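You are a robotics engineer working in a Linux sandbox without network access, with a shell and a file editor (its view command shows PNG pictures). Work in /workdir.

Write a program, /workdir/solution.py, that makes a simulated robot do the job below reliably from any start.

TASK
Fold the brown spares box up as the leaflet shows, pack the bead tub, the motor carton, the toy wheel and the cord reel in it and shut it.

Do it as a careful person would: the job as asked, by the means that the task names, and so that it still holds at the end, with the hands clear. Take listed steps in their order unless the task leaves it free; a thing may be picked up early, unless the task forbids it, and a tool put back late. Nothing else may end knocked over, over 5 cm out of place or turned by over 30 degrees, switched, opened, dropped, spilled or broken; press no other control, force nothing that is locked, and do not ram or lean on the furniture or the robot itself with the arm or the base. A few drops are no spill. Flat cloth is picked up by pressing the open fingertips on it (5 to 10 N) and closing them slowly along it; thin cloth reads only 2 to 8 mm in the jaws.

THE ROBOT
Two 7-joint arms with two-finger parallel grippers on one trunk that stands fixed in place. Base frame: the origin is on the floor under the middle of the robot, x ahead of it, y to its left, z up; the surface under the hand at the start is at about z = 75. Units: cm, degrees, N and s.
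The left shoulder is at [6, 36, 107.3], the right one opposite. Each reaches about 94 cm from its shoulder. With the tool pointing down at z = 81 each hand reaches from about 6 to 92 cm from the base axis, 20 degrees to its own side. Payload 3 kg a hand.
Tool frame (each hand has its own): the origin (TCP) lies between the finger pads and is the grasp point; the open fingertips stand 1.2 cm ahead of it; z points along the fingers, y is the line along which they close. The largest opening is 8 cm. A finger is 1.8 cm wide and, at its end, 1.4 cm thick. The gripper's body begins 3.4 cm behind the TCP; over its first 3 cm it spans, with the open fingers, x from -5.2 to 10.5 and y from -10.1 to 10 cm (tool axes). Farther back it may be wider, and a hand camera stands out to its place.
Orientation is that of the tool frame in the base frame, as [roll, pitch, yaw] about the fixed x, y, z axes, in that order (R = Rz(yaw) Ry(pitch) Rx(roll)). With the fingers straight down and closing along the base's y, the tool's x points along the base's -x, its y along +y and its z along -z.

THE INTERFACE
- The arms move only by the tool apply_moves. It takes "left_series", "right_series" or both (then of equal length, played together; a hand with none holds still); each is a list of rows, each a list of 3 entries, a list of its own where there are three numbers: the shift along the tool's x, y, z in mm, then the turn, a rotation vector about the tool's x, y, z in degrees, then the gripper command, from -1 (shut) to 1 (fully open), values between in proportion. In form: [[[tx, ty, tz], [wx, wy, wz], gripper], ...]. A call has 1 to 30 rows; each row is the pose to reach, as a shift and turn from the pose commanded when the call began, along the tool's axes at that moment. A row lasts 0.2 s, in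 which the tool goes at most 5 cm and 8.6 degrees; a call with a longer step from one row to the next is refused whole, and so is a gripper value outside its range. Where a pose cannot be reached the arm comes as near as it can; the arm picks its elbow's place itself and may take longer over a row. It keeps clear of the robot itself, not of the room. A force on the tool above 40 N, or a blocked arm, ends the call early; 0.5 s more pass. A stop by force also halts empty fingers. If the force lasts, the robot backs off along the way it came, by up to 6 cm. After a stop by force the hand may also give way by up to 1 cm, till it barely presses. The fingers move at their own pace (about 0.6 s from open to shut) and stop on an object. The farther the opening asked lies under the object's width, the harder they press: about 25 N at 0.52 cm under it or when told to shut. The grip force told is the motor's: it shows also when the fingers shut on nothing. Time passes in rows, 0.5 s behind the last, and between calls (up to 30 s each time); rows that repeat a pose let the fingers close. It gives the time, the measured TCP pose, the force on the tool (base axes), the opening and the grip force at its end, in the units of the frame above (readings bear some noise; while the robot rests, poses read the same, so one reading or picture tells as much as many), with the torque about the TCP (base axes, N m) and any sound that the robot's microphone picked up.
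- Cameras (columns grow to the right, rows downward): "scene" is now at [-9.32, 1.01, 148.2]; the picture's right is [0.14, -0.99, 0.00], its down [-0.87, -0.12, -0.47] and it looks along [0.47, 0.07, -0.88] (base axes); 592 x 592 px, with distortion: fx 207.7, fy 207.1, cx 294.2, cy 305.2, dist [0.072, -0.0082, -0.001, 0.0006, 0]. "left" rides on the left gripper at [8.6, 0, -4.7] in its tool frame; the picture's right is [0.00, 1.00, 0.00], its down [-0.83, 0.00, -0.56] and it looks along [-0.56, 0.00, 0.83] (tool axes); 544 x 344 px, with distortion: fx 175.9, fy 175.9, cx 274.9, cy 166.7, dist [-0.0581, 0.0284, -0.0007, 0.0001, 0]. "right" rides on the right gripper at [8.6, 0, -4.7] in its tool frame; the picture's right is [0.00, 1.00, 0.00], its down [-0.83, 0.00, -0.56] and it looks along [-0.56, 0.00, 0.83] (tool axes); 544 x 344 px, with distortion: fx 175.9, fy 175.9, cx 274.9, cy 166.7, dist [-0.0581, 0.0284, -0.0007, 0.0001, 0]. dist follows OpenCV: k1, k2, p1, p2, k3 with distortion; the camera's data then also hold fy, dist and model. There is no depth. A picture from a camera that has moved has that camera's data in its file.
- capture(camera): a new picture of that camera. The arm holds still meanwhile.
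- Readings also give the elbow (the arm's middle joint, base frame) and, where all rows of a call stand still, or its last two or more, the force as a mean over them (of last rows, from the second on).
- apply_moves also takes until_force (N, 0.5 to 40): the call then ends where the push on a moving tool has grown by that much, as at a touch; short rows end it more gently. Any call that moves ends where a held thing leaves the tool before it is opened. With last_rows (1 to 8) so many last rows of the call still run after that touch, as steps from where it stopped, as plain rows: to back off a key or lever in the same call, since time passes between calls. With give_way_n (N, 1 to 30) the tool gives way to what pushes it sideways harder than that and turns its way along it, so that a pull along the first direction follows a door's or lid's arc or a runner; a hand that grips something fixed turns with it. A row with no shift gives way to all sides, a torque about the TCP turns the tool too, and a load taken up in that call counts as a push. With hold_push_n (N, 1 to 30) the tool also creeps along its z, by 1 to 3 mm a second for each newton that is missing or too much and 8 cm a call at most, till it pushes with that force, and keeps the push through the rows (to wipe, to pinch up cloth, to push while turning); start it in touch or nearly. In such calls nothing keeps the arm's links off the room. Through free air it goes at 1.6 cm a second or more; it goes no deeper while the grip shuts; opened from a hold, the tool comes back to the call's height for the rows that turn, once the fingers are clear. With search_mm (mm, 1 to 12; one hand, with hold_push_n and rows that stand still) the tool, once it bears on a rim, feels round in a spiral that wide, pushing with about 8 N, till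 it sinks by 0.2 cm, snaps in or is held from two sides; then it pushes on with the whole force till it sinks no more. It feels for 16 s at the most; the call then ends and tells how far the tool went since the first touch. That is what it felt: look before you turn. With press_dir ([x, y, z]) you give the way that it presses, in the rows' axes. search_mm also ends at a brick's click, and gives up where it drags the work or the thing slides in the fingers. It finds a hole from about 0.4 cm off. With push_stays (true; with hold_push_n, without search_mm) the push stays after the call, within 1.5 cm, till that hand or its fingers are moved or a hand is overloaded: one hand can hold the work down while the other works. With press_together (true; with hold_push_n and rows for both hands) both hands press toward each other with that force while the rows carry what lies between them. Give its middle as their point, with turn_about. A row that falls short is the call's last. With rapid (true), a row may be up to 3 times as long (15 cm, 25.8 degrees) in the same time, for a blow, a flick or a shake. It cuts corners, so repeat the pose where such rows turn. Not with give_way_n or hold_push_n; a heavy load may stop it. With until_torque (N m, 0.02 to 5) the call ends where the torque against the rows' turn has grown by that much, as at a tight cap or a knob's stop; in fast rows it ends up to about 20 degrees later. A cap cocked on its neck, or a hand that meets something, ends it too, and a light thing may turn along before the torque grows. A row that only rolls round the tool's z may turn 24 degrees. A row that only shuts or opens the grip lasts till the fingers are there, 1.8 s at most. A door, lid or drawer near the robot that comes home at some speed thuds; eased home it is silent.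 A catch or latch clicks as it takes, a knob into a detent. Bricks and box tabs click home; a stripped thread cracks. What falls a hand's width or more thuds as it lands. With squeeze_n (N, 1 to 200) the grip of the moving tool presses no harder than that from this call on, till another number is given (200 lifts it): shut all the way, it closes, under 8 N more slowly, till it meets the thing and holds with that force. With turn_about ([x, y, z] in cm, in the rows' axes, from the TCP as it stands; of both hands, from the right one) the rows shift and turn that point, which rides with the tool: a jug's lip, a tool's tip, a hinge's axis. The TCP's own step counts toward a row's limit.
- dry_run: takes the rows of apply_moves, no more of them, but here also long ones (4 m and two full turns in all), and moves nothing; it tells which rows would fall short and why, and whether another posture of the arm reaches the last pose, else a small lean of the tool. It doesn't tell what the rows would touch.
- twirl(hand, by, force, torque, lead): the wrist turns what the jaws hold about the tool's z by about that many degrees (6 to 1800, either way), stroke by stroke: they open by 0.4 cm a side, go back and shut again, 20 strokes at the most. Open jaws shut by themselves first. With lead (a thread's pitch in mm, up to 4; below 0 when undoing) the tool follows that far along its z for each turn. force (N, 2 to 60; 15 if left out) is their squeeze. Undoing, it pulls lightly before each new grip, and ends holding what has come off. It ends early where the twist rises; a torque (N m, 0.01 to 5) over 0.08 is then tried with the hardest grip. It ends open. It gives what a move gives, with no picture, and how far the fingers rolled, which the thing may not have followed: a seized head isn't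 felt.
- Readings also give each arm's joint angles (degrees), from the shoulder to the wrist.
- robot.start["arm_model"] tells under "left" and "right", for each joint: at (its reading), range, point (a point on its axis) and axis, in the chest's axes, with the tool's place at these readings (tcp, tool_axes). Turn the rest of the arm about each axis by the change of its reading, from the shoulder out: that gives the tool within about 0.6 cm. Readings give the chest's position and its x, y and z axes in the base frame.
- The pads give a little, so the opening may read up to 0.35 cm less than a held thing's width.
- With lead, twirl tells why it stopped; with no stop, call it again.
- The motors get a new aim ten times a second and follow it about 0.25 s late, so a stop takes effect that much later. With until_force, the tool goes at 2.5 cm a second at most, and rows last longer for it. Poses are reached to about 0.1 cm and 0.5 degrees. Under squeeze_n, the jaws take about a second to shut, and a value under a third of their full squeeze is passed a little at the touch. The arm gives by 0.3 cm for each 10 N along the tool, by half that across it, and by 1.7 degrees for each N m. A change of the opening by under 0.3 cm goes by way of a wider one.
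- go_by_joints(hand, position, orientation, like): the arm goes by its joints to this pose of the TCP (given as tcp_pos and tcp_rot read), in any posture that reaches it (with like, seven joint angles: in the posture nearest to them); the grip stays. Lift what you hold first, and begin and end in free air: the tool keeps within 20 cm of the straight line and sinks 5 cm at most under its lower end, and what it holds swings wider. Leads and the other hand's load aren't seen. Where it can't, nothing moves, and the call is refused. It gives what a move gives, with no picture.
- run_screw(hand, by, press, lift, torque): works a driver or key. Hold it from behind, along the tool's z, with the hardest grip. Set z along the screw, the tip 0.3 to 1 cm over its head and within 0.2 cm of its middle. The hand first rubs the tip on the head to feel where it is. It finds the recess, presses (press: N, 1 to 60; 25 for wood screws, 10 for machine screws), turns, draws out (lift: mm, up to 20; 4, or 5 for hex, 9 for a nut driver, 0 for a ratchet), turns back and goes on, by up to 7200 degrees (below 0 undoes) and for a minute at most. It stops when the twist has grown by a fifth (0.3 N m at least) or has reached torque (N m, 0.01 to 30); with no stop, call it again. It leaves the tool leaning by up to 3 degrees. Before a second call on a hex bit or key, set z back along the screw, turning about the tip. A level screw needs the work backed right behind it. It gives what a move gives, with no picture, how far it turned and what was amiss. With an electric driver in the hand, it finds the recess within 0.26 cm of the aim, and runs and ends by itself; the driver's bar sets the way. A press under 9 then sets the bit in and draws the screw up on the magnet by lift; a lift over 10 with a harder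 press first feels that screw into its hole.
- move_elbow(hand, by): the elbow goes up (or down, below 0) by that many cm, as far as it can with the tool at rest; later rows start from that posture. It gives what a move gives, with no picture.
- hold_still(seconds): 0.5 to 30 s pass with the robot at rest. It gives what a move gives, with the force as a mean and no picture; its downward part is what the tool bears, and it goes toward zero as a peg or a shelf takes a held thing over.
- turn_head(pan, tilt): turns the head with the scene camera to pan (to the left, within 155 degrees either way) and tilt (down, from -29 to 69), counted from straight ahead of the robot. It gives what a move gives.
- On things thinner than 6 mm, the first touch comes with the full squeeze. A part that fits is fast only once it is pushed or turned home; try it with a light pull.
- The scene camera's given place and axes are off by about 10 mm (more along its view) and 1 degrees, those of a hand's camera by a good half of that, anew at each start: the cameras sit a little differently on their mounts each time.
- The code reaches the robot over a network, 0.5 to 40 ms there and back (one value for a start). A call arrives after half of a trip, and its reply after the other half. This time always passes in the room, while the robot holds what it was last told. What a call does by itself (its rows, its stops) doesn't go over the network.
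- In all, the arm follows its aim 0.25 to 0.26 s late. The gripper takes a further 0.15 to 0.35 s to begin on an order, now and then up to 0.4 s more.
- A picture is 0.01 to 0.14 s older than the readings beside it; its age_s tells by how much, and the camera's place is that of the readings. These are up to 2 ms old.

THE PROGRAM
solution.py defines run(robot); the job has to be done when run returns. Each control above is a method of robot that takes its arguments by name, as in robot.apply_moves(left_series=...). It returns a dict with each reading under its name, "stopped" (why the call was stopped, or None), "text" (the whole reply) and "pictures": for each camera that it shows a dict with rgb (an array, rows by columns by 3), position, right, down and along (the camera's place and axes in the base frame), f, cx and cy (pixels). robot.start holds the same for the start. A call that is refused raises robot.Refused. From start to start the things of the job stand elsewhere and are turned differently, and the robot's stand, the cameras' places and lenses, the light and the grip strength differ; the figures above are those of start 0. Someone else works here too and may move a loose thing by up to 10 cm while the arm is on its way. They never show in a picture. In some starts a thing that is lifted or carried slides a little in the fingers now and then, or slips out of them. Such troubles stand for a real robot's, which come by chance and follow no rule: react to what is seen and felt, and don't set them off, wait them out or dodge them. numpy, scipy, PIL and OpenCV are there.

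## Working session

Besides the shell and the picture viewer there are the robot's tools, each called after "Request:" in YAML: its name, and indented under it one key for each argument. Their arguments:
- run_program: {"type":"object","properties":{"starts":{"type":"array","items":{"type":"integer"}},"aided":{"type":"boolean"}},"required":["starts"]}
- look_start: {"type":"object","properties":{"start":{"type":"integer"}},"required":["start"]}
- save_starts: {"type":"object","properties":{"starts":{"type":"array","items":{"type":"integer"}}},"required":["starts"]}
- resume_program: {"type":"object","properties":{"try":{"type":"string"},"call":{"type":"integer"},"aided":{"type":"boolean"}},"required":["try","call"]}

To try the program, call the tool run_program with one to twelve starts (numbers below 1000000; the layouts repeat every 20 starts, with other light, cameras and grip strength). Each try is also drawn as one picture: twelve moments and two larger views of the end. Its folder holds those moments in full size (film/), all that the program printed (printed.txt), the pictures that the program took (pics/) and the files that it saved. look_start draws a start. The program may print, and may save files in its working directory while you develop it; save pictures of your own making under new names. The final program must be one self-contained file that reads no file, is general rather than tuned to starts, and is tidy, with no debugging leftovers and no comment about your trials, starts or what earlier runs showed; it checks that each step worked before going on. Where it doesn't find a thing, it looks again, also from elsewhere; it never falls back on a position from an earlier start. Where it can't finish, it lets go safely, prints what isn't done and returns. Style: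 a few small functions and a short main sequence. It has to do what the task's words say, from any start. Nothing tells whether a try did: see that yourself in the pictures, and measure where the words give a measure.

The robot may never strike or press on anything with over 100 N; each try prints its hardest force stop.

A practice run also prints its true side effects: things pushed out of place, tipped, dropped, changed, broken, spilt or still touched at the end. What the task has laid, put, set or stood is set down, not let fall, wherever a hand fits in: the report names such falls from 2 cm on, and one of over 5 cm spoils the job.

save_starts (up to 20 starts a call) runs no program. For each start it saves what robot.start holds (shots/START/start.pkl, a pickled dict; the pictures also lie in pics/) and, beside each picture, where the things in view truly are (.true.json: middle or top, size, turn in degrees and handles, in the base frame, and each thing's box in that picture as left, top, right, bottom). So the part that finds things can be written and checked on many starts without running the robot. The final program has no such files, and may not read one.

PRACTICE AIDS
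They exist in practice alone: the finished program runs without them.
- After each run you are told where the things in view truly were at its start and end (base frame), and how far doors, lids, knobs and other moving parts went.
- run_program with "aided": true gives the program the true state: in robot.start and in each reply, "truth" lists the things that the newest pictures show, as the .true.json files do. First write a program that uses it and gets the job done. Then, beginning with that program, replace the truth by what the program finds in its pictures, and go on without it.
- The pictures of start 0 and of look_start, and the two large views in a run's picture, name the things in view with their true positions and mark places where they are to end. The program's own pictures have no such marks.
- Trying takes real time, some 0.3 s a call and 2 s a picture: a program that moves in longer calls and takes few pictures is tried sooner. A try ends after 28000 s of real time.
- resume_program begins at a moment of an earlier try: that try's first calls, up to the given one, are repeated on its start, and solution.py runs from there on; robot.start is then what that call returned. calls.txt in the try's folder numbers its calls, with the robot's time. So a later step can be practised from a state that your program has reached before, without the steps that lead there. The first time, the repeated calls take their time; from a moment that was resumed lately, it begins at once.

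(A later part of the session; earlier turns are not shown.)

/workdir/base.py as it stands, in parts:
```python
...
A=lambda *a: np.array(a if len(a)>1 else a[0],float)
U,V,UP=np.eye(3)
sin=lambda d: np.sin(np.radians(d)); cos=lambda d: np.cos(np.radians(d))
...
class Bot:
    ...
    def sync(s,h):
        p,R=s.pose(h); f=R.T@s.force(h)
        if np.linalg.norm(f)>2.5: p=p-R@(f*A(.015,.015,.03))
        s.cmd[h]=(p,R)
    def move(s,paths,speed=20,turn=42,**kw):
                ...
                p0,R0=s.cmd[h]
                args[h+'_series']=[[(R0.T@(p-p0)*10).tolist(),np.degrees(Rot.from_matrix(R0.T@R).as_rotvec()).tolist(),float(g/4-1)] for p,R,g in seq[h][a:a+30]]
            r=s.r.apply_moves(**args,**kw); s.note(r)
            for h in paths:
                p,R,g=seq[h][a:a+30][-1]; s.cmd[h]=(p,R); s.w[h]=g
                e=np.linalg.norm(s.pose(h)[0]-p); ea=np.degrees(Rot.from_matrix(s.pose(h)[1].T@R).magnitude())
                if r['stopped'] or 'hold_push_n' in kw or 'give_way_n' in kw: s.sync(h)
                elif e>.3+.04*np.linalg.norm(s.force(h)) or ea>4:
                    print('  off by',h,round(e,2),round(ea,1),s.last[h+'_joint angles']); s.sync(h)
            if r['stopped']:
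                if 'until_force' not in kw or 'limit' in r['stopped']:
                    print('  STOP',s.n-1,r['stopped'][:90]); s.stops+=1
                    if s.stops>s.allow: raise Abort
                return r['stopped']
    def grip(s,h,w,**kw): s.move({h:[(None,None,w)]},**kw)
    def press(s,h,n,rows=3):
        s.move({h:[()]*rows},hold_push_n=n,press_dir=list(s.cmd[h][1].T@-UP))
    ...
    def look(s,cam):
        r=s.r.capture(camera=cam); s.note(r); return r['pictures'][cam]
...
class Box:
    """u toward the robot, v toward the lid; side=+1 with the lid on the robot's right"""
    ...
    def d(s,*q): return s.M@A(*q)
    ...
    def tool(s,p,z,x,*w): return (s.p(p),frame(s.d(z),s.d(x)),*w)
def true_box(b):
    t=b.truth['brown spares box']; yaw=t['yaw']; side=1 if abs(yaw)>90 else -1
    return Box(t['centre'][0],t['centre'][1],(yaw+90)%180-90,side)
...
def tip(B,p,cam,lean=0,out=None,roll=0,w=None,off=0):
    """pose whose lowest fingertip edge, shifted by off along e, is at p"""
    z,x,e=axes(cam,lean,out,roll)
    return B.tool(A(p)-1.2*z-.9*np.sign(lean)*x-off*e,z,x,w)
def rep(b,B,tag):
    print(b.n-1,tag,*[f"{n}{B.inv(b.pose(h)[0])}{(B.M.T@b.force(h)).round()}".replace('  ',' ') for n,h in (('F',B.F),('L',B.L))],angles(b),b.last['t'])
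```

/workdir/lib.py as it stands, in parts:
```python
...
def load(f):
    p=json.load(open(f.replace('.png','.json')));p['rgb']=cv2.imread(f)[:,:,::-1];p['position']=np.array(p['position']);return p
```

View /workdir/v/a.png

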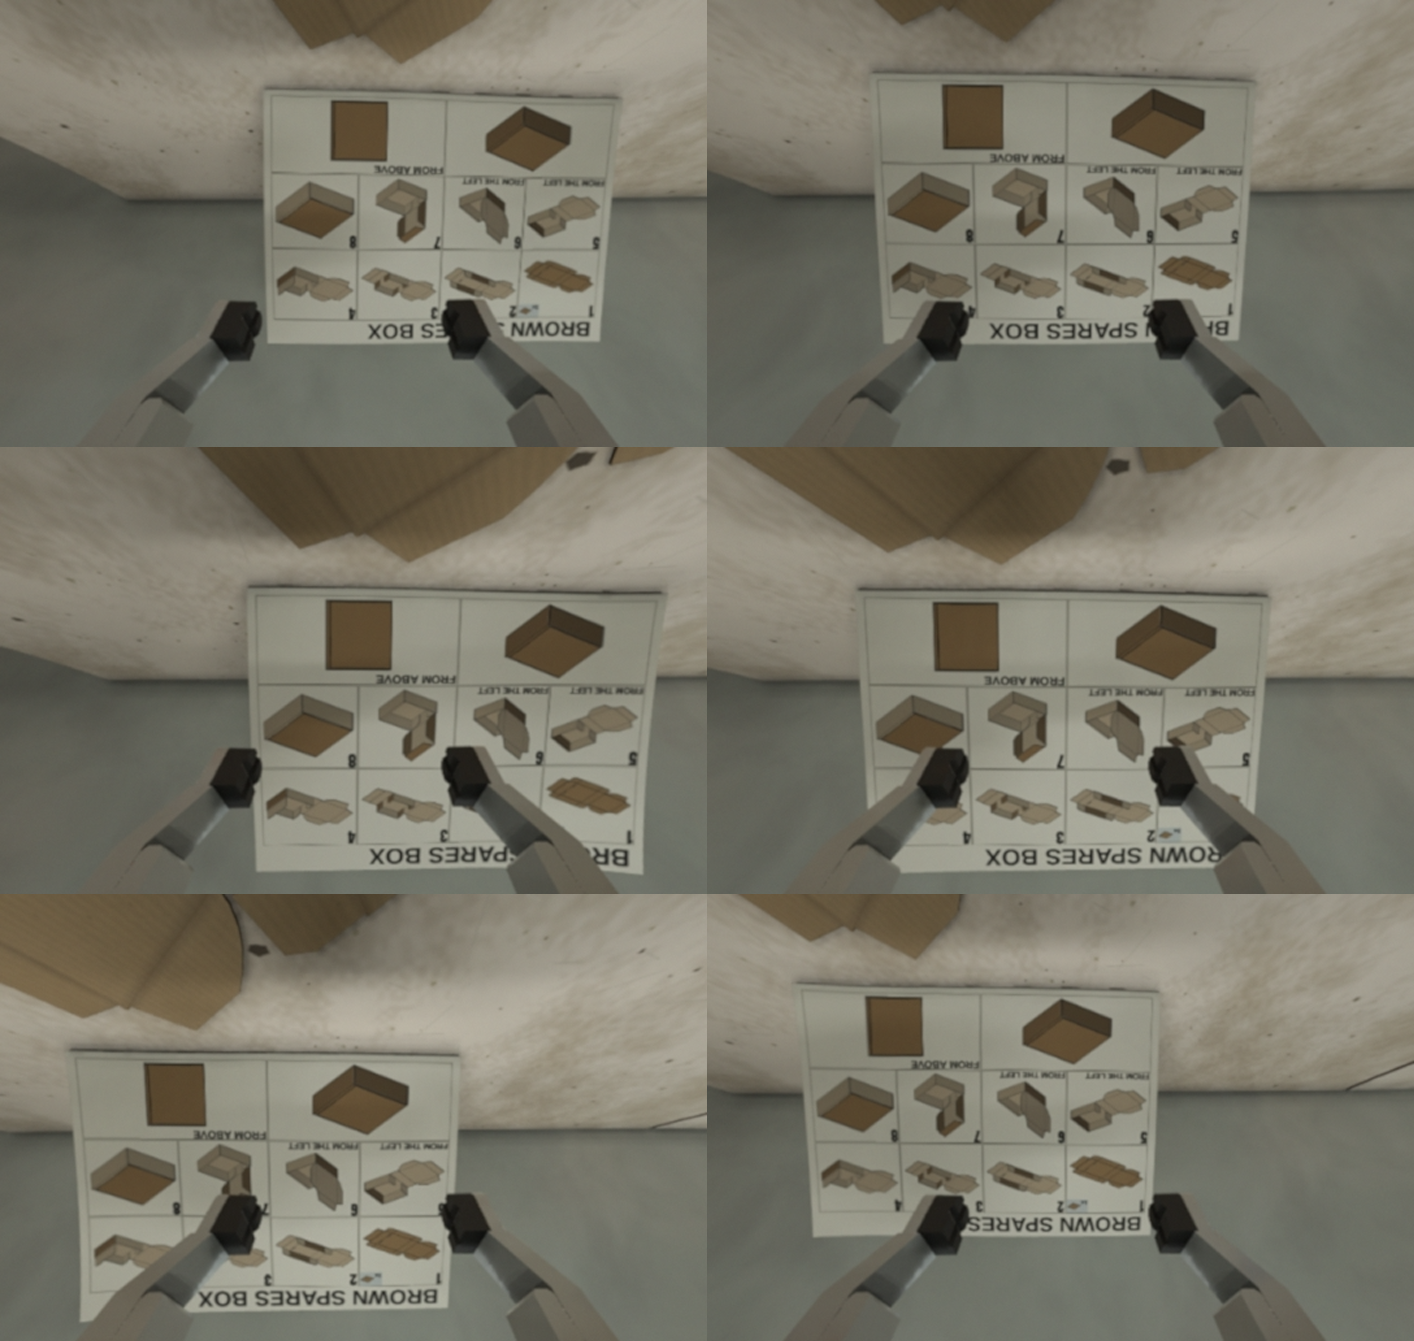

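```bash
cd /workdir; cp steps.py steps_old.py; cat > steps.py <<'E'
def cage(B,z,gap):
    return {h:[tip(B,(s*(14.87+gap),4,z),U,w=8)] for h,s in ((B.L,1),(B.F,-1))}
def align(b,B,edge):
    b.move(cage(B,12,1.5),speed=25); b.move(cage(B,1,1.5)); b.move(cage(B,.15,1.2),speed=2); b.move(cage(B,.15,.15),speed=3)
    B=Box(edge+10.85,B.o[1],0,B.side)
    b.move(cage(B,.15,.15),speed=6,turn=20)
    b.move({h:cage(B,.15,1)[h]+cage(B,8,1)[h] for h in (B.F,B.L)})
    return B
def finger(B,p,out,lean,cam,w=None):
    """fingers spread across out, hand leaning toward out, lowest tip edge at p"""
    z=-out*sin(lean)-UP*cos(lean); face=-out*cos(lean)+UP*sin(lean)
    return B.tool(A(p)-1.2*z+.9*np.sign(lean)*face,z,cam*out,w)
def push(B,o,out,length,th,lean,cam,r=None,over=1.3):
    z=-out*sin(lean)-UP*cos(lean); face=-out*cos(lean)+UP*sin(lean)
    along=out*cos(th)+UP*sin(th); n=-out*sin(th)+UP*cos(th); base=A(o)+UP*.15-.15*n
    if th<=90-lean: p=base+length*along+over*z-.9*face
    else: p=base+np.interp(th,(90,140),(length-over,r or length-over))*along-.9*face*np.sign(face@n)
    return B.tool(p-1.2*z,z,cam*out)
def span(a,b,step=6): return np.linspace(a,b,int(abs(b-a)/step)+2)
def hold(b,h,pose,n=22):
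    p,R,w=pose
    b.move({h:[(p+UP*5,R,w),(p+UP*.4,R,w)]},speed=15); b.press(h,n)
def rise(b,h,dz,speed=15):
    b.move({h:[(b.cmd[h][0]+UP*dz,)]},speed=speed)
def sides(b,B):
    F,L=B.F,B.L; near=lambda th: push(B,(8.65,0,0),U,5.32,th,32,-1,r=3)
    b.move({F:[finger(B,(-14,2,12),-V,0,1),finger(B,(-11.5,0,8),-U,10,1)],L:[finger(B,(17,2,12),V,0,1),finger(B,(17,0,6),U,32,-1)]},speed=25)
    p,R,_=near(-2); b.move({L:[(p+B.d(2,0,0),R),(p,R)]},speed=8)
    hold(b,F,finger(B,(-11.5,0,.3),-U,10,1)); rep(b,B,'T ready')
    tilt=lambda th: push(B,(-8.65,0,0),U,22.62,th,32,-1)
    b.move({L:[tilt(t) for t in span(0,30,3)]},speed=12); b.look('scene'); rep(b,B,'T30')
    b.move({L:[tilt(t) for t in span(30,58,3)]},speed=12); b.look('scene'); rep(b,B,'T58')
    b.move({L:[tilt(t) for t in span(58,0,3)]+[near(-2)]},speed=15)
    rise(b,F,4,6); b.look('scene'); rep(b,B,'T done')
    hold(b,F,finger(B,(-7,0,.3),-U,10,1)); rep(b,B,'hold')
    for a,c in ((0,60),(60,120),(120,152)):
        b.move({L:[near(t) for t in span(a,c)]},speed=8); rep(b,B,'near')
    b.move({L:[near(t) for t in span(152,58)]},speed=10); rise(b,F,6); b.look('scene'); rep(b,B,'near done')
    far=lambda th: push(B,(-8.65,0,0),-U,5.32,th,10,1,r=3)
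    p,R,_=far(15)
    b.move({L:[finger(B,(12.5,0,.2),U,15,-1),finger(B,(10.6,0,.2),U,15,-1)],F:[(p+B.d(-1,0,6),R),(p+B.d(-1,0,0),R)]},speed=10); rep(b,B,'far ready')
    for a,c in ((15,60),(60,120),(120,152)):
        b.move({F:[far(t) for t in span(a,c)]},speed=8); rep(b,B,'far')
    b.move({F:[far(t) for t in span(152,65)]},speed=10)
    b.move({F:[(b.cmd[F][0]+B.d(-1,0,8),)],L:[(b.cmd[L][0]+B.d(3,0,10),)]}); b.look('scene'); rep(b,B,'far done')
E
cat > m.py <<'E'
def main(robot):
    b=Bot(robot); b.allow=1; B=true_box(b)
    B=align(b,B,24.9); b.look('scene'); rep(b,B,'aligned'); B=true_box(b)
    sides(b,B)
E
cat base.py steps.py m.py > solution.py
```

```text
(no output)
```

Request:
run_program:
  starts: [19]
  aided: true

```text
start 19: the program crashed; ended at 14 s after 8 calls; force stops 0; side effects: none; picture: runs/024_start19/film.png
truly, at the start (base frame, cm): brown spares box middle [43.0, 5.1, 75.1], turned 178.0 degrees; bead tub middle [36.4, 36.9, 76.3], turned -175.0 degrees; brown spares box inside top [43.0, 4.9, 75.3], turned 178.0 degrees; motor carton middle [49.3, 29.8, 76.3], turned 25.0 degrees; toy wheel middle [61.5, -30.0, 76.0], turned -68.0 degrees; cord reel middle [35.8, -35.2, 76.3], turned -31.0 degrees; brown spares box left lid wing middle [52.6, -16.7, 75.1], turned to 0.0 degrees (shut 90.0, open 0.0); brown spares box lid flap middle [42.1, -25.9, 75.1], turned to 0.0 degrees (shut 90.0, open 0.0); leaflet middle [73.6, 10.3, 88.3], turned -100.0 degrees; brown spares box left front ear middle [54.5, 15.5, 75.1], turned to -0.0 degrees (shut 90.0, open 0.0); brown spares box lid middle [42.4, -16.1, 75.1], turned to 0.0 degrees (shut 90.0, open 0.0); brown spares box inner wall middle [43.4, 21.8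, 75.1], turned to -0.0 degrees (shut 90.0, open 0.0); brown spares box left back ear middle [54.0, -6.0, 75.1], turned to 0.0 degrees (shut 90.0, open 0.0); brown spares box wall top middle [43.3, 18.9, 75.1], turned to -0.0 degrees (shut 90.0, open 0.0); brown spares box front wall middle [43.3, 15.9, 75.1], turned to -0.0 degrees (shut 90.0, open 0.0); brown spares box back wall middle [42.7, -5.8, 75.1], turned to -0.0 degrees (shut 90.0, open 0.0)
truly, at the end (base frame, cm): brown spares box middle [36.0, 4.8, 75.2], turned -179.0 degrees; bead tub middle [36.4, 36.9, 76.3], turned -175.0 degrees; brown spares box inside top [36.0, 4.7, 75.3], turned -179.0 degrees; motor carton middle [49.3, 29.8, 76.3], turned 25.0 degrees; cord reel middle [35.8, -35.2, 76.3], turned -31.0 degrees; brown spares box right side middle [24.7, 4.7, 75.2], turned to 0.0 degrees (shut 90.0, open 0.0); brown spares box left side middle [47.3, 5.0, 75.2], turned to -0.0 degrees (shut 90.0, open 0.0); brown spares box right back ear middle [24.9, -6.1, 75.2], turned to 0.0 degrees (shut 90.0, open 0.0); brown spares box left back ear middle [47.5, -5.7, 75.2], turned to 0.0 degrees (shut 90.0, open 0.0); brown spares box right front ear middle [24.5, 15.4, 75.2], turned to 0.0 degrees (shut 90.0, open 0.0); brown spares box left front ear middle [47.1, 15.8, 75.2], turned to 0.0 degrees (shut 90.0, open 0.0); brown spares box back wall middle [36.2, -6.0, 75.2], turned to -0.0 degrees (shut 90.0, open 0.0); brown spares box front wall middle [35.8, 15.7, 75.2], turned to -0.0 degrees (shut 90.0, open 0.0); brown spares box wall top middle [35.8, 18.7, 75.2], turned to 0.0 degrees (shut 90.0, open 0.0); brown spares box inner wall middle [35.7, 21.6, 75.2], turned to 0.0 degrees (shut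 90.0, open 0.0); brown spares box left lid wing middle [46.6, -16.5, 75.2], turned to 0.0 degrees (shut 90.0, open 0.0)
truly, parts that move: brown spares box left lid wing turns from 90 (shut) to 0 (open) degrees: 0 at the start, 0 to 0 on the way, 0 at the end; brown spares box lid flap turns from 90 (shut) to 0 (open) degrees: 0 at the start, 0 to 0 on the way, 0 at the end; brown spares box left front ear turns from 90 (shut) to 0 (open) degrees: -0 at the start, -0 to -0 on the way, 0 at the end; brown spares box lid turns from 90 (shut) to 0 (open) degrees: 0 at the start, 0 to 0 on the way, 0 at the end; brown spares box inner wall turns from 90 (shut) to 0 (open) degrees: -0 at the start, -0 to -0 on the way, 0 at the end; brown spares box left back ear turns from 90 (shut) to 0 (open) degrees: 0 at the start, 0 to 0 on the way, 0 at the end; brown spares box wall top turns from 90 (shut) to 0 (open) degrees: -0 at the start, -0 to -0 on the way, 0 at the end; brown spares box front wall turns from 90 (shut) to 0 (open) degrees: -0 at the start, -0 to -0 on the way, -0 at the end
7 aligned F[-15.9  4.  9.2][ 1. 1. -0.] L[15.9 4.  9.2][ 1. 1. -0.] box[36.0,4.8,75.2],-179,0 8.9
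Traceback (most recent call last):
  File "solution.py", line 13, in run
    try: main(robot)
         ~~~~^^^^^^^
  File "solution.py", line 155, in main
    sides(b,B)
    ~~~~~^^^^^
  File "solution.py", line 134, in sides
    p,R,_=near(-2); b.move({L:[(p+B.d(2,0,0),R),(p,R)]},speed=8)
    ^^^^^
ValueError: not enough values to unpack (expected 3, got 2)
```

```bash
cd /workdir; sed -i 's/return B.tool(p-1.2\*z,z,cam\*out)$/return B.tool(p-1.2*z,z,cam*out,None)/' steps.py
cat > m.py <<'E'
def main(robot):
    b=Bot(robot); b.allow=1; B=true_box(b)
    sides(b,B)
E
cat base.py steps.py m.py > solution.py; cat runs/024_start19/calls.txt
```

```text
1 2.5 s apply_moves
2 3.6 s apply_moves
3 4.8 s apply_moves
4 5.7 s apply_moves
5 7.6 s apply_moves
6 8.9 s apply_moves
7 8.9 s capture
8 14.2 s apply_moves
```

Request:
resume_program:
  try: "024_start19"
  call: 8
  aided: true

```text
start 19: the program ran to its end; ended at 52 s after 20 calls; force stops 2, the hardest at 40 N; side effects: spares right side is still touched; spares left side is still touched; picture: runs/025_start19/film.png
truly, at the start (base frame, cm): brown spares box middle [43.0, 5.1, 75.1], turned 178.0 degrees; bead tub middle [36.4, 36.9, 76.3], turned -175.0 degrees; brown spares box inside top [43.0, 4.9, 75.3], turned 178.0 degrees; motor carton middle [49.3, 29.8, 76.3], turned 25.0 degrees; toy wheel middle [61.5, -30.0, 76.0], turned -68.0 degrees; cord reel middle [35.8, -35.2, 76.3], turned -31.0 degrees; brown spares box left lid wing middle [52.6, -16.7, 75.1], turned to 0.0 degrees (shut 90.0, open 0.0); brown spares box lid flap middle [42.1, -25.9, 75.1], turned to 0.0 degrees (shut 90.0, open 0.0); leaflet middle [73.6, 10.3, 88.3], turned -100.0 degrees; brown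 spares box left front ear middle [54.5, 15.5, 75.1], turned to -0.0 degrees (shut 90.0, open 0.0); brown spares box lid middle [42.4, -16.1, 75.1], turned to 0.0 degrees (shut 90.0, open 0.0); brown spares box inner wall middle [43.4, 21.8, 75.1], turned to -0.0 degrees (shut 90.0, open 0.0); brown spares box left back ear middle [54.0, -6.0, 75.1], turned to 0.0 degrees (shut 90.0, open 0.0); brown spares box wall top middle [43.3, 18.9, 75.1], turned to -0.0 degrees (shut 90.0, open 0.0); brown spares box front wall middle [43.3, 15.9, 75.1], turned to -0.0 degrees (shut 90.0, open 0.0); brown spares box back wall middle [42.7, -5.8, 75.1], turned to -0.0 degrees (shut 90.0, open 0.0)
truly, at the end (base frame, cm): brown spares box middle [37.6, 4.7, 75.2], turned 180.0 degrees; bead tub middle [36.4, 36.9, 76.3], turned -175.0 degrees; motor carton middle [49.3, 29.8, 76.3], turned 25.0 degrees; cord reel middle [35.8, -35.2, 76.3], turned -31.0 degrees; brown spares box right side middle [26.2, 4.7, 75.2], turned to -1.7 degrees (shut 90.0, open 0.0); brown spares box left side middle [48.9, 4.7, 75.1], turned to 0.3 degrees (shut 90.0, open 0.0); brown spares box left front ear middle [48.9, 15.4, 75.2], turned to 1.3 degrees (shut 90.0, open 0.0); brown spares box right back ear middle [26.2, -6.0, 75.2], turned to 0.2 degrees (shut 90.0, open 0.0); brown spares box right front ear middle [26.3, 15.5, 75.2], turned to 0.1 degrees (shut 90.0, open 0.0); brown spares box left back ear middle [48.8, -6.1, 75.2], turned to 1.1 degrees (shut 90.0, open 0.0); brown spares box back wall middle [37.5, -6.1, 75.3], turned to 1.9 degrees (shut 90.0, open 0.0); brown spares box front wall middle [37.6, 15.5, 75.2], turned to 0.2 degrees (shut 90.0, open 0.0); brown spares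 box wall top middle [37.6, 18.5, 75.2], turned to 0.0 degrees (shut 90.0, open 0.0); brown spares box inner wall middle [37.6, 21.4, 75.2], turned to 0.0 degrees (shut 90.0, open 0.0); brown spares box right lid wing middle [27.3, -16.7, 75.5], turned to 0.0 degrees (shut 90.0, open 0.0); brown spares box left lid wing middle [47.8, -16.8, 75.4], turned to 1.4 degrees (shut 90.0, open 0.0)
truly, parts that move: brown spares box left lid wing turns from 90 (shut) to 0 (open) degrees: 0 at the start, 0 to 6 on the way, 1.4 at the end; brown spares box lid flap turns from 90 (shut) to 0 (open) degrees: 0 at the start, 0 to 0 on the way, 0 at the end; brown spares box left front ear turns from 90 (shut) to 0 (open) degrees: -0 at the start, -0 to 1.3 on the way, 1.3 at the end; brown spares box lid turns from 90 (shut) to 0 (open) degrees: 0 at the start, -1.1 to 7.1 on the way, -1.1 at the end; brown spares box inner wall turns from 90 (shut) to 0 (open) degrees: -0 at the start, -0 to -0 on the way, 0 at the end; brown spares box left back ear turns from 90 (shut) to 0 (open) degrees: 0 at the start, 0 to 1.1 on the way, 1.1 at the end; brown spares box wall top turns from 90 (shut) to 0 (open) degrees: -0 at the start, -0 to -0 on the way, 0 at the end; brown spares box front wall turns from 90 (shut) to 0 (open) degrees: -0 at the start, -0 to 0.9 on the way, 0.2 at the end
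4 T ready F[-10.8 -0.  1.6][ 6. -5. 22.] L[14.7 0. -0.7][-0. -1. -1.] box[36.0,4.8,75.1],-179,0 23.9
6 T30 F[-10.8  0.  1.6][ 4. -2. 22.] L[11.9 0. 10.8][ 3. -1. -0.] BW=8 LS=28 LW=3 RS=5 box[37.1,4.8,79.2],-179,28 26.9
  off by right 3.85 0.2 [30.4, 0.1, 34.5, 147.1, -60.9, 33.0, -63.4]
8 T58 F[-10.8  0.  1.6][ 4. -2. 22.] L[ 7.3 0. 16.4][ 2. -0. -1.] BW=16 LID=7 LS=46 LW=6 box[38.8,4.9,81.4],-179,46 29.0
  off by right 18.73 0.2 [30.4, 0.1, 34.5, 147.1, -61.0, 33.0, -63.3]
11 T done F[-10.7 -0.1  4.8][-0. 0. 0.] L[ 7.2 0.1 16.5][ 1. 0. -1.] BW=3 LS=21 LW=2 box[39.8,4.9,82.8],-180,42 31.5
  STOP 12 stopped in row 4 (left hand): the force on the tool passed its limit at 40 N (the readings
13 hold F[-6.8 0.2 3. ][-4. -1. 14.] L[ 7.4 0. 16.3][ 2. -0. -2.] BW=18 LID=7 LS=48 LW=5 box[37.4,4.7,81.7],-180,49 34.7
14 near F[-6.6 0.1 2.4][-0. -0. -0.] L[12.4 -0.1 4. ][ 1. -1. -0.] BW=2 LID=-1 LS=24 LW=1 box[36.9,4.8,75.1],-180,0 39.9
15 near F[-6.6 0.1 2.4][ 0. 0. -0.] L[8.6 0. 3.6][-1. -1. 0.] BW=2 LID=-1 LS=24 LW=1 box[36.9,4.8,75.1],-180,0 42.8
16 near F[-6.6 0.1 2.4][ 0. -1. -0.] L[ 6.1 -0.1 3. ][ 0. -0. -0.] BW=2 LID=-1 LS=24 LW=1 box[36.9,4.8,75.1],-180,0 45.0
19 near done F[-6.6 0.1 8.4][ 1. -1. -1.] L[12.5 -0.1 3.9][-1. 0. -0.] BW=2 LID=-1 LS=24 LW=1 box[36.9,4.8,75.1],-180,0 49.8
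  STOP 20 stopped in row 8 (left hand): the force on the tool passed its limit at 40 N (the readings
aborted
```

```bash
cd /workdir; python3 - <<'E'
import pickle,numpy as np
s=pickle.load(open('shots/19/start.pkl','rb'))
print([k for k in s])
for h in ('left','right'):
    m=s['arm_model'][h]; print(h,m)
E
cat runs/025_start19/calls.txt | head -30
```

```text
['stopped', 'text', 't', 'left_tcp_pos', 'left_tcp_rot', 'left_ft_force', 'left_wrist_torque', 'left_width', 'left_gripper_force', 'left_joint angles', 'left_elbow', 'right_tcp_pos', 'right_tcp_rot', 'right_ft_force', 'right_wrist_torque', 'right_width', 'right_gripper_force', 'right_joint angles', 'right_elbow', 'chest position', 'chest axes', 'head pan, tilt', 'pictures', 'arm_model']
left {'at': [3.43, -0.9, 0.54, 124.67, 0.01, 56.22, 3.99], 'range': [[-164.0, 164.0], [-99.0, 99.0], [-164.0, 164.0], [6.0, 174.0], [-164.0, 164.0], [-33.0, 179.0], [-209.0, 119.0]], 'point': [[6.0, 36.0, 0.0], [6.0, 36.0, 0.0], [5.51, 36.03, 31.6], [13.74, 35.46, 31.73], [50.15, 32.93, 17.24], [50.15, 32.93, 17.24], [58.93, 32.32, 6.54]], 'axis': [[0.0, 0.0, -1.0], [0.0599, 0.9982, 0.0], [0.0156, -0.0009, -0.9999], [0.0693, 0.9976, 0.0001], [-0.8293, 0.0575, 0.5559], [0.0692, 0.9976, 0.0], [-0.0001, 0.0, 1.0]], 'slides': [False, False, False, False, False, False, False], 'tcp': [58.94, 32.32, -3.46], 'tool_axes': [[-1.0, -0.0004, -0.0001], [-0.0004, 1.0, 0.0], [0.0001, 0.0, -1.0]]}
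right {'at': [6.69, -1.7, 5.04, 125.82, 0.17, 55.88, 11.61], 'range': [[-164.0, 164.0], [-99.0, 99.0], [-164.0, 164.0], [6.0, 174.0], [-164.0, 164.0], [-33.0, 179.0], [-209.0, 119.0]], 'point': [[6.0, -36.0, 0.0], [6.0, -36.0, 0.0], [5.07, -36.11, 31.59], [13.14, -34.43, 31.83], [48.81, -27.07, 17.12], [48.81, -27.07, 17.12], [57.43, -25.3, 6.42]], 'axis': [[0.0, 0.0, 1.0], [-0.1165, 0.9932, 0.0], [-0.0295, -0.0035, 0.9996], [-0.2032, 0.9791, -0.0026], [0.8109, 0.1668, -0.5609], [-0.2016, 0.9795, -0.0001], [-0.0001, -0.0001, -1.0]], 'slides': [False, False, False, False, False, False, False], 'tcp': [57.43, -25.3, -3.58], 'tool_axes': [[-1.0, -0.0004, 0.0001], [-0.0004, 1.0, -0.0001], [-0.0001, -0.0001, -1.0]]}
1 2.5 s apply_moves
2 3.6 s apply_moves
3 4.8 s apply_moves
4 5.7 s apply_moves
5 7.6 s apply_moves
6 8.9 s apply_moves
7 8.9 s capture
8 14.2 s apply_moves
9 19.5 s apply_moves
10 21.6 s apply_moves
11 22.8 s apply_moves
12 23.9 s apply_moves
13 26.9 s apply_moves
14 26.9 s capture
15 29.0 s apply_moves
16 29.1 s capture
17 29.8 s apply_moves
18 31.5 s apply_moves
19 31.5 s capture
20 33.6 s apply_moves
21 34.7 s apply_moves
22 39.9 s apply_moves
23 42.8 s apply_moves
24 45.0 s apply_moves
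25 48.9 s apply_moves
26 49.8 s apply_moves
27 49.9 s capture
28 52.3 s apply_moves
```

View /workdir/runs/025_start19/film.png

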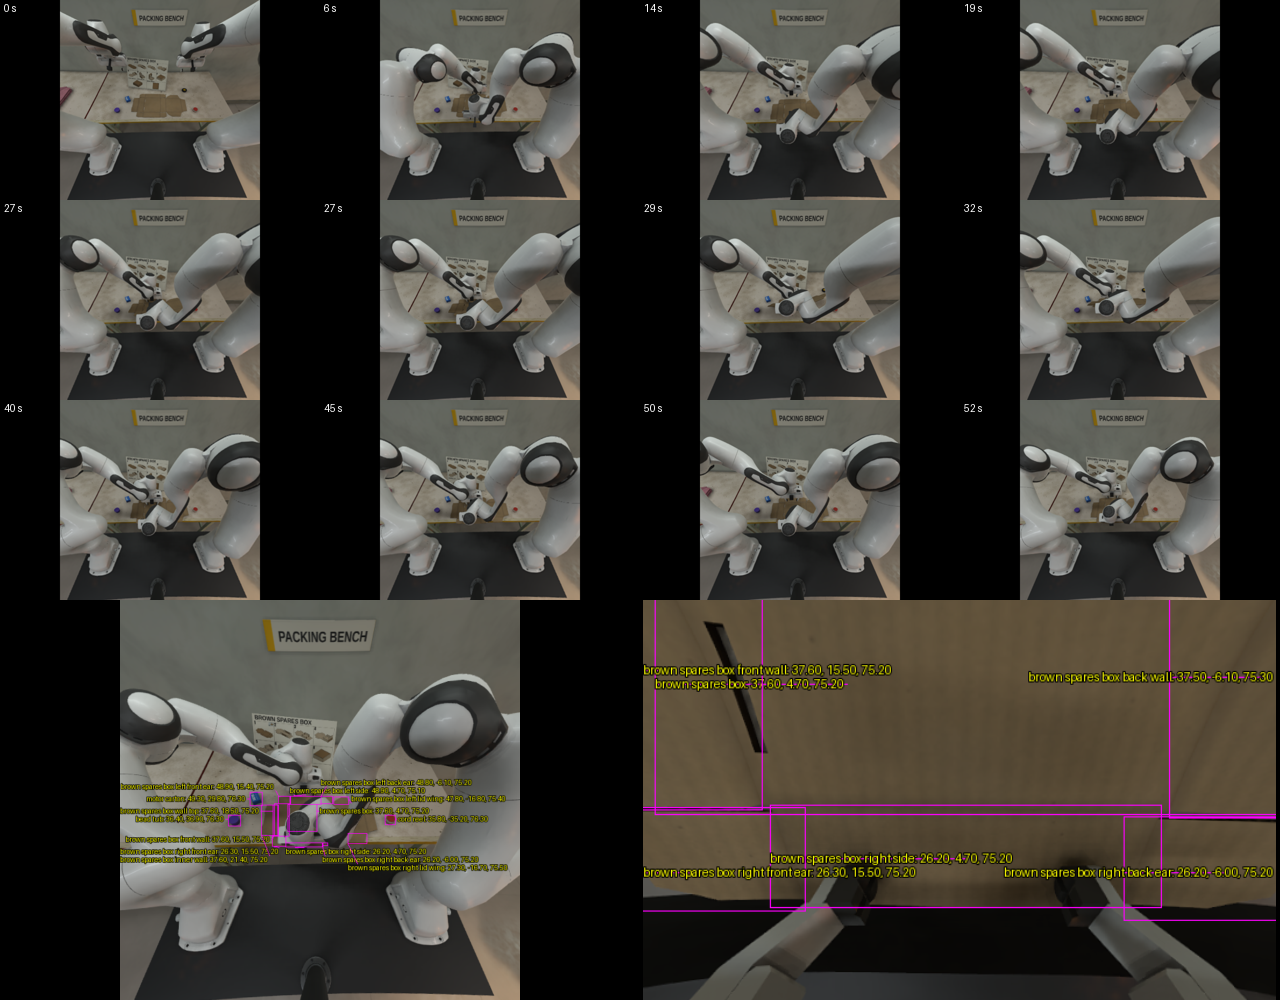

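```bash
cd /workdir; python3 - <<'E'
s=open('base.py').read()
s=s.replace("print('  off by',h,round(e,2),round(ea,1),s.last[h+'_joint angles']); s.sync(h)","print('  off by',h,round(e,2),round(ea,1),s.last[h+'_joint angles'],r['text'].split('t: ')[0][:260]); s.sync(h)")
open('base.py','w').write(s)
s=open('steps.py').read()
s=s.replace("near=lambda th: push(B,(8.65,0,0)","near=lambda th: push(B,(8.65,2,0)").replace("push(B,(-8.65,0,0),U,22.62","push(B,(-8.65,2,0),U,22.62").replace("finger(B,(17,0,6)","finger(B,(17,2,6)")
s=s.replace("span(30,58,3)","span(30,44,3)").replace("span(58,0,3)","span(42,0,3)").replace("b.look('scene'); rep(b,B,'T30')","")
open('steps.py','w').write(s)
E
cat base.py steps.py m.py > solution.py
```

```text
(no output)
```

Request:
resume_program:
  try: "024_start19"
  call: 8
  aided: true

```text
start 19: the program ran to its end; ended at 52 s after 19 calls; force stops 2, the hardest at 40 N; side effects: none; picture: runs/026_start19/film.png
truly, at the start (base frame, cm): brown spares box middle [43.0, 5.1, 75.1], turned 178.0 degrees; bead tub middle [36.4, 36.9, 76.3], turned -175.0 degrees; brown spares box inside top [43.0, 4.9, 75.3], turned 178.0 degrees; motor carton middle [49.3, 29.8, 76.3], turned 25.0 degrees; toy wheel middle [61.5, -30.0, 76.0], turned -68.0 degrees; cord reel middle [35.8, -35.2, 76.3], turned -31.0 degrees; brown spares box left lid wing middle [52.6, -16.7, 75.1], turned to 0.0 degrees (shut 90.0, open 0.0); brown spares box lid flap middle [42.1, -25.9, 75.1], turned to 0.0 degrees (shut 90.0, open 0.0); leaflet middle [73.6, 10.3, 88.3], turned -100.0 degrees; brown spares box left front ear middle [54.5, 15.5, 75.1], turned to -0.0 degrees (shut 90.0, open 0.0); brown spares box lid middle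 [42.4, -16.1, 75.1], turned to 0.0 degrees (shut 90.0, open 0.0); brown spares box inner wall middle [43.4, 21.8, 75.1], turned to -0.0 degrees (shut 90.0, open 0.0); brown spares box left back ear middle [54.0, -6.0, 75.1], turned to 0.0 degrees (shut 90.0, open 0.0); brown spares box wall top middle [43.3, 18.9, 75.1], turned to -0.0 degrees (shut 90.0, open 0.0); brown spares box front wall middle [43.3, 15.9, 75.1], turned to -0.0 degrees (shut 90.0, open 0.0); brown spares box back wall middle [42.7, -5.8, 75.1], turned to -0.0 degrees (shut 90.0, open 0.0)
truly, at the end (base frame, cm): brown spares box middle [36.6, 4.7, 75.2], turned -179.0 degrees; bead tub middle [36.4, 36.9, 76.3], turned -175.0 degrees; motor carton middle [49.3, 29.8, 76.3], turned 25.0 degrees; toy wheel middle [61.5, -30.0, 76.0], turned -68.0 degrees; cord reel middle [35.8, -35.2, 76.3], turned -31.0 degrees; brown spares box right side middle [27.1, 4.6, 77.7], turned to 71.6 degrees (shut 90.0, open 0.0); brown spares box left side middle [47.9, 4.9, 75.5], turned to 8.6 degrees (shut 90.0, open 0.0); brown spares box right front ear middle [26.9, 15.3, 77.7], turned to -0.8 degrees (shut 90.0, open 0.0); brown spares box right back ear middle [27.3, -6.2, 77.7], turned to -0.6 degrees (shut 90.0, open 0.0); brown spares box left front ear middle [47.7, 15.6, 75.5], turned to 0.1 degrees (shut 90.0, open 0.0); brown spares box left back ear middle [48.1, -5.9, 75.5], turned to 0.1 degrees (shut 90.0, open 0.0); brown spares box front wall middle [36.4, 15.5, 75.2], turned to 0.6 degrees (shut 90.0, open 0.0); brown spares box back wall middle [36.8, -6.1, 75.1], turned to -0.0 degrees (shut 90.0, open 0.0); brown spares box wall top middle [36.4, 18.5, 75.2], turned to 0.0 degrees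 (shut 90.0, open 0.0); brown spares box inner wall middle [36.3, 21.5, 75.2], turned to 0.0 degrees (shut 90.0, open 0.0); brown spares box right lid wing middle [26.7, -16.9, 75.2], turned to 0.0 degrees (shut 90.0, open 0.0)
truly, parts that move: brown spares box left lid wing turns from 90 (shut) to 0 (open) degrees: 0 at the start, 0 to 0 on the way, 0 at the end; brown spares box lid flap turns from 90 (shut) to 0 (open) degrees: 0 at the start, 0 to 0 on the way, 0 at the end; brown spares box left front ear turns from 90 (shut) to 0 (open) degrees: -0 at the start, -0 to 0.1 on the way, 0.1 at the end; brown spares box lid turns from 90 (shut) to 0 (open) degrees: 0 at the start, 0 to 0 on the way, 0 at the end; brown spares box inner wall turns from 90 (shut) to 0 (open) degrees: -0 at the start, -0 to -0 on the way, 0 at the end; brown spares box left back ear turns from 90 (shut) to 0 (open) degrees: 0 at the start, 0 to 0.1 on the way, 0.1 at the end; brown spares box wall top turns from 90 (shut) to 0 (open) degrees: -0 at the start, -0 to -0 on the way, 0 at the end; brown spares box front wall turns from 90 (shut) to 0 (open) degrees: -0 at the start, -0 to 0.8 on the way, 0.6 at the end
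  STOP 4 stopped in row 2 (left hand): the force on the tool passed its limit at 40 N (the readings
4 T ready F[-10.7 -0.  1.7][ 0. -0. 1.] L[14.7 2. -0.8][0. 0. 0.] box[36.0,4.8,75.1],-179,0 23.7
7 T58 F[-10.8 -0.  2. ][-1. -1. 9.] L[ 8.4 2.1 15.2][ 3. -1. 0.] BW=9 LS=32 RS=5 box[38.3,4.9,81.7],-179,41 28.4
10 T done F[-10.7 -0.1  5.6][ 0. 0. -1.] L[14.6 2. -0.8][ 0. 0. -0.] LS=8 RS=1 box[36.1,4.8,75.1],-179,0 33.7
12 hold F[-6.4 0.  1.6][ 6. -6. 23.] L[14.7 2. -0.8][ 1. 0. -0.] LS=8 RS=1 box[36.1,4.8,75.1],-179,0 36.2
13 near F[-6.7 0.1 1.6][-3. -3. 19.] L[12.4 2.  4. ][ 5. 2. -1.] LS=8 RS=53 box[36.5,4.8,75.2],-179,0 39.2
14 near F[-6.7 0.1 1.7][-4. -2. 18.] L[8.7 2. 3.7][ 4. -0. -1.] LS=8 RS=109 box[36.5,4.7,75.2],-179,0 42.1
15 near F[-6.9 0.1 1.6][-8. -2. 16.] L[6.6 2. 3.3][11. 1. 4.] LS=8 RBE=-9 RFE=-9 RS=140 box[36.7,4.7,75.1],-179,0 44.2
18 near done F[-6.3 0.  6.9][-1. 0. -0.] L[12.3 1.9 3.9][0. 1. 1.] LS=8 RS=72 box[36.5,4.7,75.1],-179,0 49.2
  STOP 19 stopped in row 8 (left hand): the force on the tool passed its limit at 40 N (the readings
aborted
```

```bash
cd /workdir; python3 - <<'E'
s=open('steps.py').read()
s=s.replace("b.move({h:[(p+UP*5,R,w),(p+UP*.4,R,w)]},speed=15); b.press(h,n)","b.move({h:[(p+UP*5,R,w),(p+UP*.6,R,w)]},speed=15); b.move({h:[(p-UP*n*.03,R,w)]},speed=3)")
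s=s.replace("((0,60),(60,120),(120,152))","((0,60),(60,120),(120,145))").replace("((15,60),(60,120),(120,152))","((15,60),(60,120),(120,145))").replace("span(152,","span(145,").replace(",r=3)",",r=3.6)")
open('steps.py','w').write(s)
E
cat base.py steps.py m.py > solution.py
```

```text
(no output)
```

Request:
resume_program:
  try: "024_start19"
  call: 8
  aided: true

```text
start 19: the program ran to its end; ended at 63 s after 25 calls; force stops 0; side effects: none; picture: runs/027_start19/film.png
truly, at the start (base frame, cm): brown spares box middle [43.0, 5.1, 75.1], turned 178.0 degrees; bead tub middle [36.4, 36.9, 76.3], turned -175.0 degrees; brown spares box inside top [43.0, 4.9, 75.3], turned 178.0 degrees; motor carton middle [49.3, 29.8, 76.3], turned 25.0 degrees; toy wheel middle [61.5, -30.0, 76.0], turned -68.0 degrees; cord reel middle [35.8, -35.2, 76.3], turned -31.0 degrees; brown spares box left lid wing middle [52.6, -16.7, 75.1], turned to 0.0 degrees (shut 90.0, open 0.0); brown spares box lid flap middle [42.1, -25.9, 75.1], turned to 0.0 degrees (shut 90.0, open 0.0); leaflet middle [73.6, 10.3, 88.3], turned -100.0 degrees; brown spares box left front ear middle [54.5, 15.5, 75.1], turned to -0.0 degrees (shut 90.0, open 0.0); brown spares box lid middle [42.4, -16.1, 75.1], turned to 0.0 degrees (shut 90.0, open 0.0); brown spares box inner wall middle [43.4, 21.8, 75.1], turned to -0.0 degrees (shut 90.0, open 0.0); brown spares box left back ear middle [54.0, -6.0, 75.1], turned to 0.0 degrees (shut 90.0, open 0.0); brown spares box wall top middle [43.3, 18.9, 75.1], turned to -0.0 degrees (shut 90.0, open 0.0); brown spares box front wall middle [43.3, 15.9, 75.1], turned to -0.0 degrees (shut 90.0, open 0.0); brown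 spares box back wall middle [42.7, -5.8, 75.1], turned to -0.0 degrees (shut 90.0, open 0.0)
truly, at the end (base frame, cm): brown spares box middle [36.3, 4.8, 75.2], turned -179.0 degrees; bead tub middle [36.4, 36.9, 76.3], turned -175.0 degrees; brown spares box inside top [36.3, 4.7, 75.3], turned -179.0 degrees; motor carton middle [49.3, 29.8, 76.3], turned 25.0 degrees; toy wheel middle [61.5, -30.0, 76.0], turned -68.0 degrees; cord reel middle [35.8, -35.2, 76.3], turned -31.0 degrees; brown spares box right side middle [26.7, 4.7, 77.6], turned to 68.7 degrees (shut 90.0, open 0.0); brown spares box left side middle [45.8, 5.0, 77.7], turned to 70.5 degrees (shut 90.0, open 0.0); brown spares box right back ear middle [26.8, -6.1, 77.6], turned to -0.9 degrees (shut 90.0, open 0.0); brown spares box right front ear middle [26.5, 15.4, 77.6], turned to -1.0 degrees (shut 90.0, open 0.0); brown spares box left back ear middle [46.1, -5.8, 77.6], turned to -1.1 degrees (shut 90.0, open 0.0); brown spares box left front ear middle [45.7, 15.7, 77.6], turned to -1.1 degrees (shut 90.0, open 0.0); brown spares box back wall middle [36.5, -6.0, 75.2], turned to -0.0 degrees (shut 90.0, open 0.0); brown spares box front wall middle [36.1, 15.7, 75.2], turned to 0.0 degrees (shut 90.0, open 0.0); brown spares box wall top middle [36.1, 18.7, 75.2], turned to 0.0 degrees (shut 90.0, open 0.0); brown spares box inner wall middle [36.0, 21.6, 75.2], turned to 0.0 degrees (shut 90.0, open 0.0)
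truly, parts that move: brown spares box left lid wing turns from 90 (shut) to 0 (open) degrees: 0 at the start, 0 to 0 on the way, 0 at the end; brown spares box lid flap turns from 90 (shut) to 0 (open) degrees: 0 at the start, 0 to 0 on the way, 0 at the end; brown spares box left front ear turns from 90 (shut) to 0 (open) degrees: -0 at the start, -1.9 to 0.2 on the way, -1.1 at the end; brown spares box lid turns from 90 (shut) to 0 (open) degrees: 0 at the start, 0 to 0 on the way, 0 at the end; brown spares box inner wall turns from 90 (shut) to 0 (open) degrees: -0 at the start, -0 to -0 on the way, 0 at the end; brown spares box left back ear turns from 90 (shut) to 0 (open) degrees: 0 at the start, -1.9 to 0.2 on the way, -1.1 at the end; brown spares box wall top turns from 90 (shut) to 0 (open) degrees: -0 at the start, -0 to -0 on the way, 0 at the end; brown spares box front wall turns from 90 (shut) to 0 (open) degrees: -0 at the start, -0 to 1.5 on the way, 0 at the end
4 T ready F[-10.7 -0.  1.6][ 6. -5. 19.] L[14.8 2. -0.8][-0. 0. -0.] box[36.0,4.8,75.1],-179,0 24.0
7 T58 F[-10.8 -0.  1.6][ 4. -3. 18.] L[ 8.5 2. 15.1][ 3. 0. -0.] BW=14 LS=41 RS=6 box[38.3,4.8,81.0],-179,42 28.7
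10 T done F[-10.8  0.  5. ][-1. -0. 0.] L[14.7 2. -0.7][ 0. 0. -0.] LS=13 RS=1 box[36.0,4.8,75.1],-179,0 34.0
12 hold F[-6.3 -0.1 1.6][ 7. -4. 21.] L[14.7 2. -0.7][-0. -0. -0.] LS=13 RS=1 box[36.1,4.8,75.1],-179,0 36.6
13 near F[-6.7 0.  1.6][-5. -2. 16.] L[12.5 1.9 4.1][ 5. 2. -0.] LS=13 RS=52 box[36.6,4.8,75.1],-179,0 39.5
14 near F[-6.7 0.  1.6][-6. -1. 16.] L[8.5 2. 4.1][3. 0. 2.] LS=13 RS=108 box[36.6,4.8,75.1],-179,0 42.5
15 near F[-6.7 0.  1.6][-5. -1. 17.] L[7.3 1.9 3.1][ 1. -1. 7.] LS=13 RS=135 box[36.6,4.8,75.1],-179,0 44.2
18 near done F[-6.2 -0.  6.9][-0. -0. -0.] L[12.3 2.  4. ][-0. -0. -2.] LS=13 RS=69 box[36.4,4.8,75.1],-179,0 48.9
19 far ready F[-15.6  0.1  1.3][1. 0. 8.] L[10.1 0.  1.5][ 0. -0. 0.] LS=13 RS=69 box[36.8,4.8,75.1],-179,0 51.1
20 far F[-12.6 -0.1  4.5][-6. -0. 1.] L[10.4 -0.1 1.7][6. 0. 4.] LS=54 RS=78 box[35.7,4.9,75.1],-179,0 53.4
21 far F[-8.1 -0.  4.6][-4. -0. 2.] L[10.3 -0.  1.7][4. 0. 4.] LS=115 RS=78 box[35.8,4.9,75.1],-179,0 56.3
22 far F[-7. -0.  3.7][-4. -0. 9.] L[10.3 -0.  1.7][ 5. -0. 3.] LBE=-2 LFE=-2 LS=137 RS=78 box[35.8,4.9,75.1],-179,0 58.1
25 far done F[-12.8  0.  12.7][ 0. 0. -0.] L[13.1 0. 11.6][1. 1. 1.] LBE=-1 LFE=-1 LS=70 RS=69 box[36.3,4.8,75.2],-179,0 62.9
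```

```bash
cd /workdir; cat >> steps.py <<'E'
def ear(b,B,h,su,sv,cam=1,top=152):
    def at(th,z=4.3,du=0,w=None):
        d=sv*V*cos(th)-su*U*sin(th)
        return B.tool(A(su*(8.65+du),sv*7.82,z)+4.6*d,-UP,cam*d,w)
    b.move({h:[at(0,10,1,4.5),at(0,4.3,1,4.5),at(0,4.3,.3)]},speed=15); b.grip(h,0)
    b.move({h:[at(t) for t in span(0,top,8)]}); rep(b,B,'ear')
    b.move({h:[at(t) for t in span(top,88,8)]}); b.grip(h,3)
    b.move({h:[at(88,10)]})
def ears(b,B):
    F,L=B.F,B.L
    b.move({F:[finger(B,(0,-14,10),-V,0,1)],L:[finger(B,(0,20,8),V,0,1)]},speed=25)
    hold(b,L,finger(B,(0,20,.3),V,0,1),12)
    for su in (1,-1): ear(b,B,F,su,-1)
    b.move({F:[finger(B,(0,-17,9),-V,0,1,8)]}); b.look('scene'); rep(b,B,'front ears')
    hold(b,F,finger(B,(0,-17,.3),-V,0,1),12); rise(b,L,10)
    for su in (-1,1): ear(b,B,L,su,1)
    rise(b,F,8); b.look('scene'); rep(b,B,'ears')
E
cat > m.py <<'E'
def main(robot):
    b=Bot(robot); b.allow=1; B=true_box(b)
    ears(b,B)
E
cat base.py steps.py m.py > solution.py; tail -2 runs/027_start19/calls.txt
```

```text
32 62.9 s apply_moves
33 63.0 s capture
```

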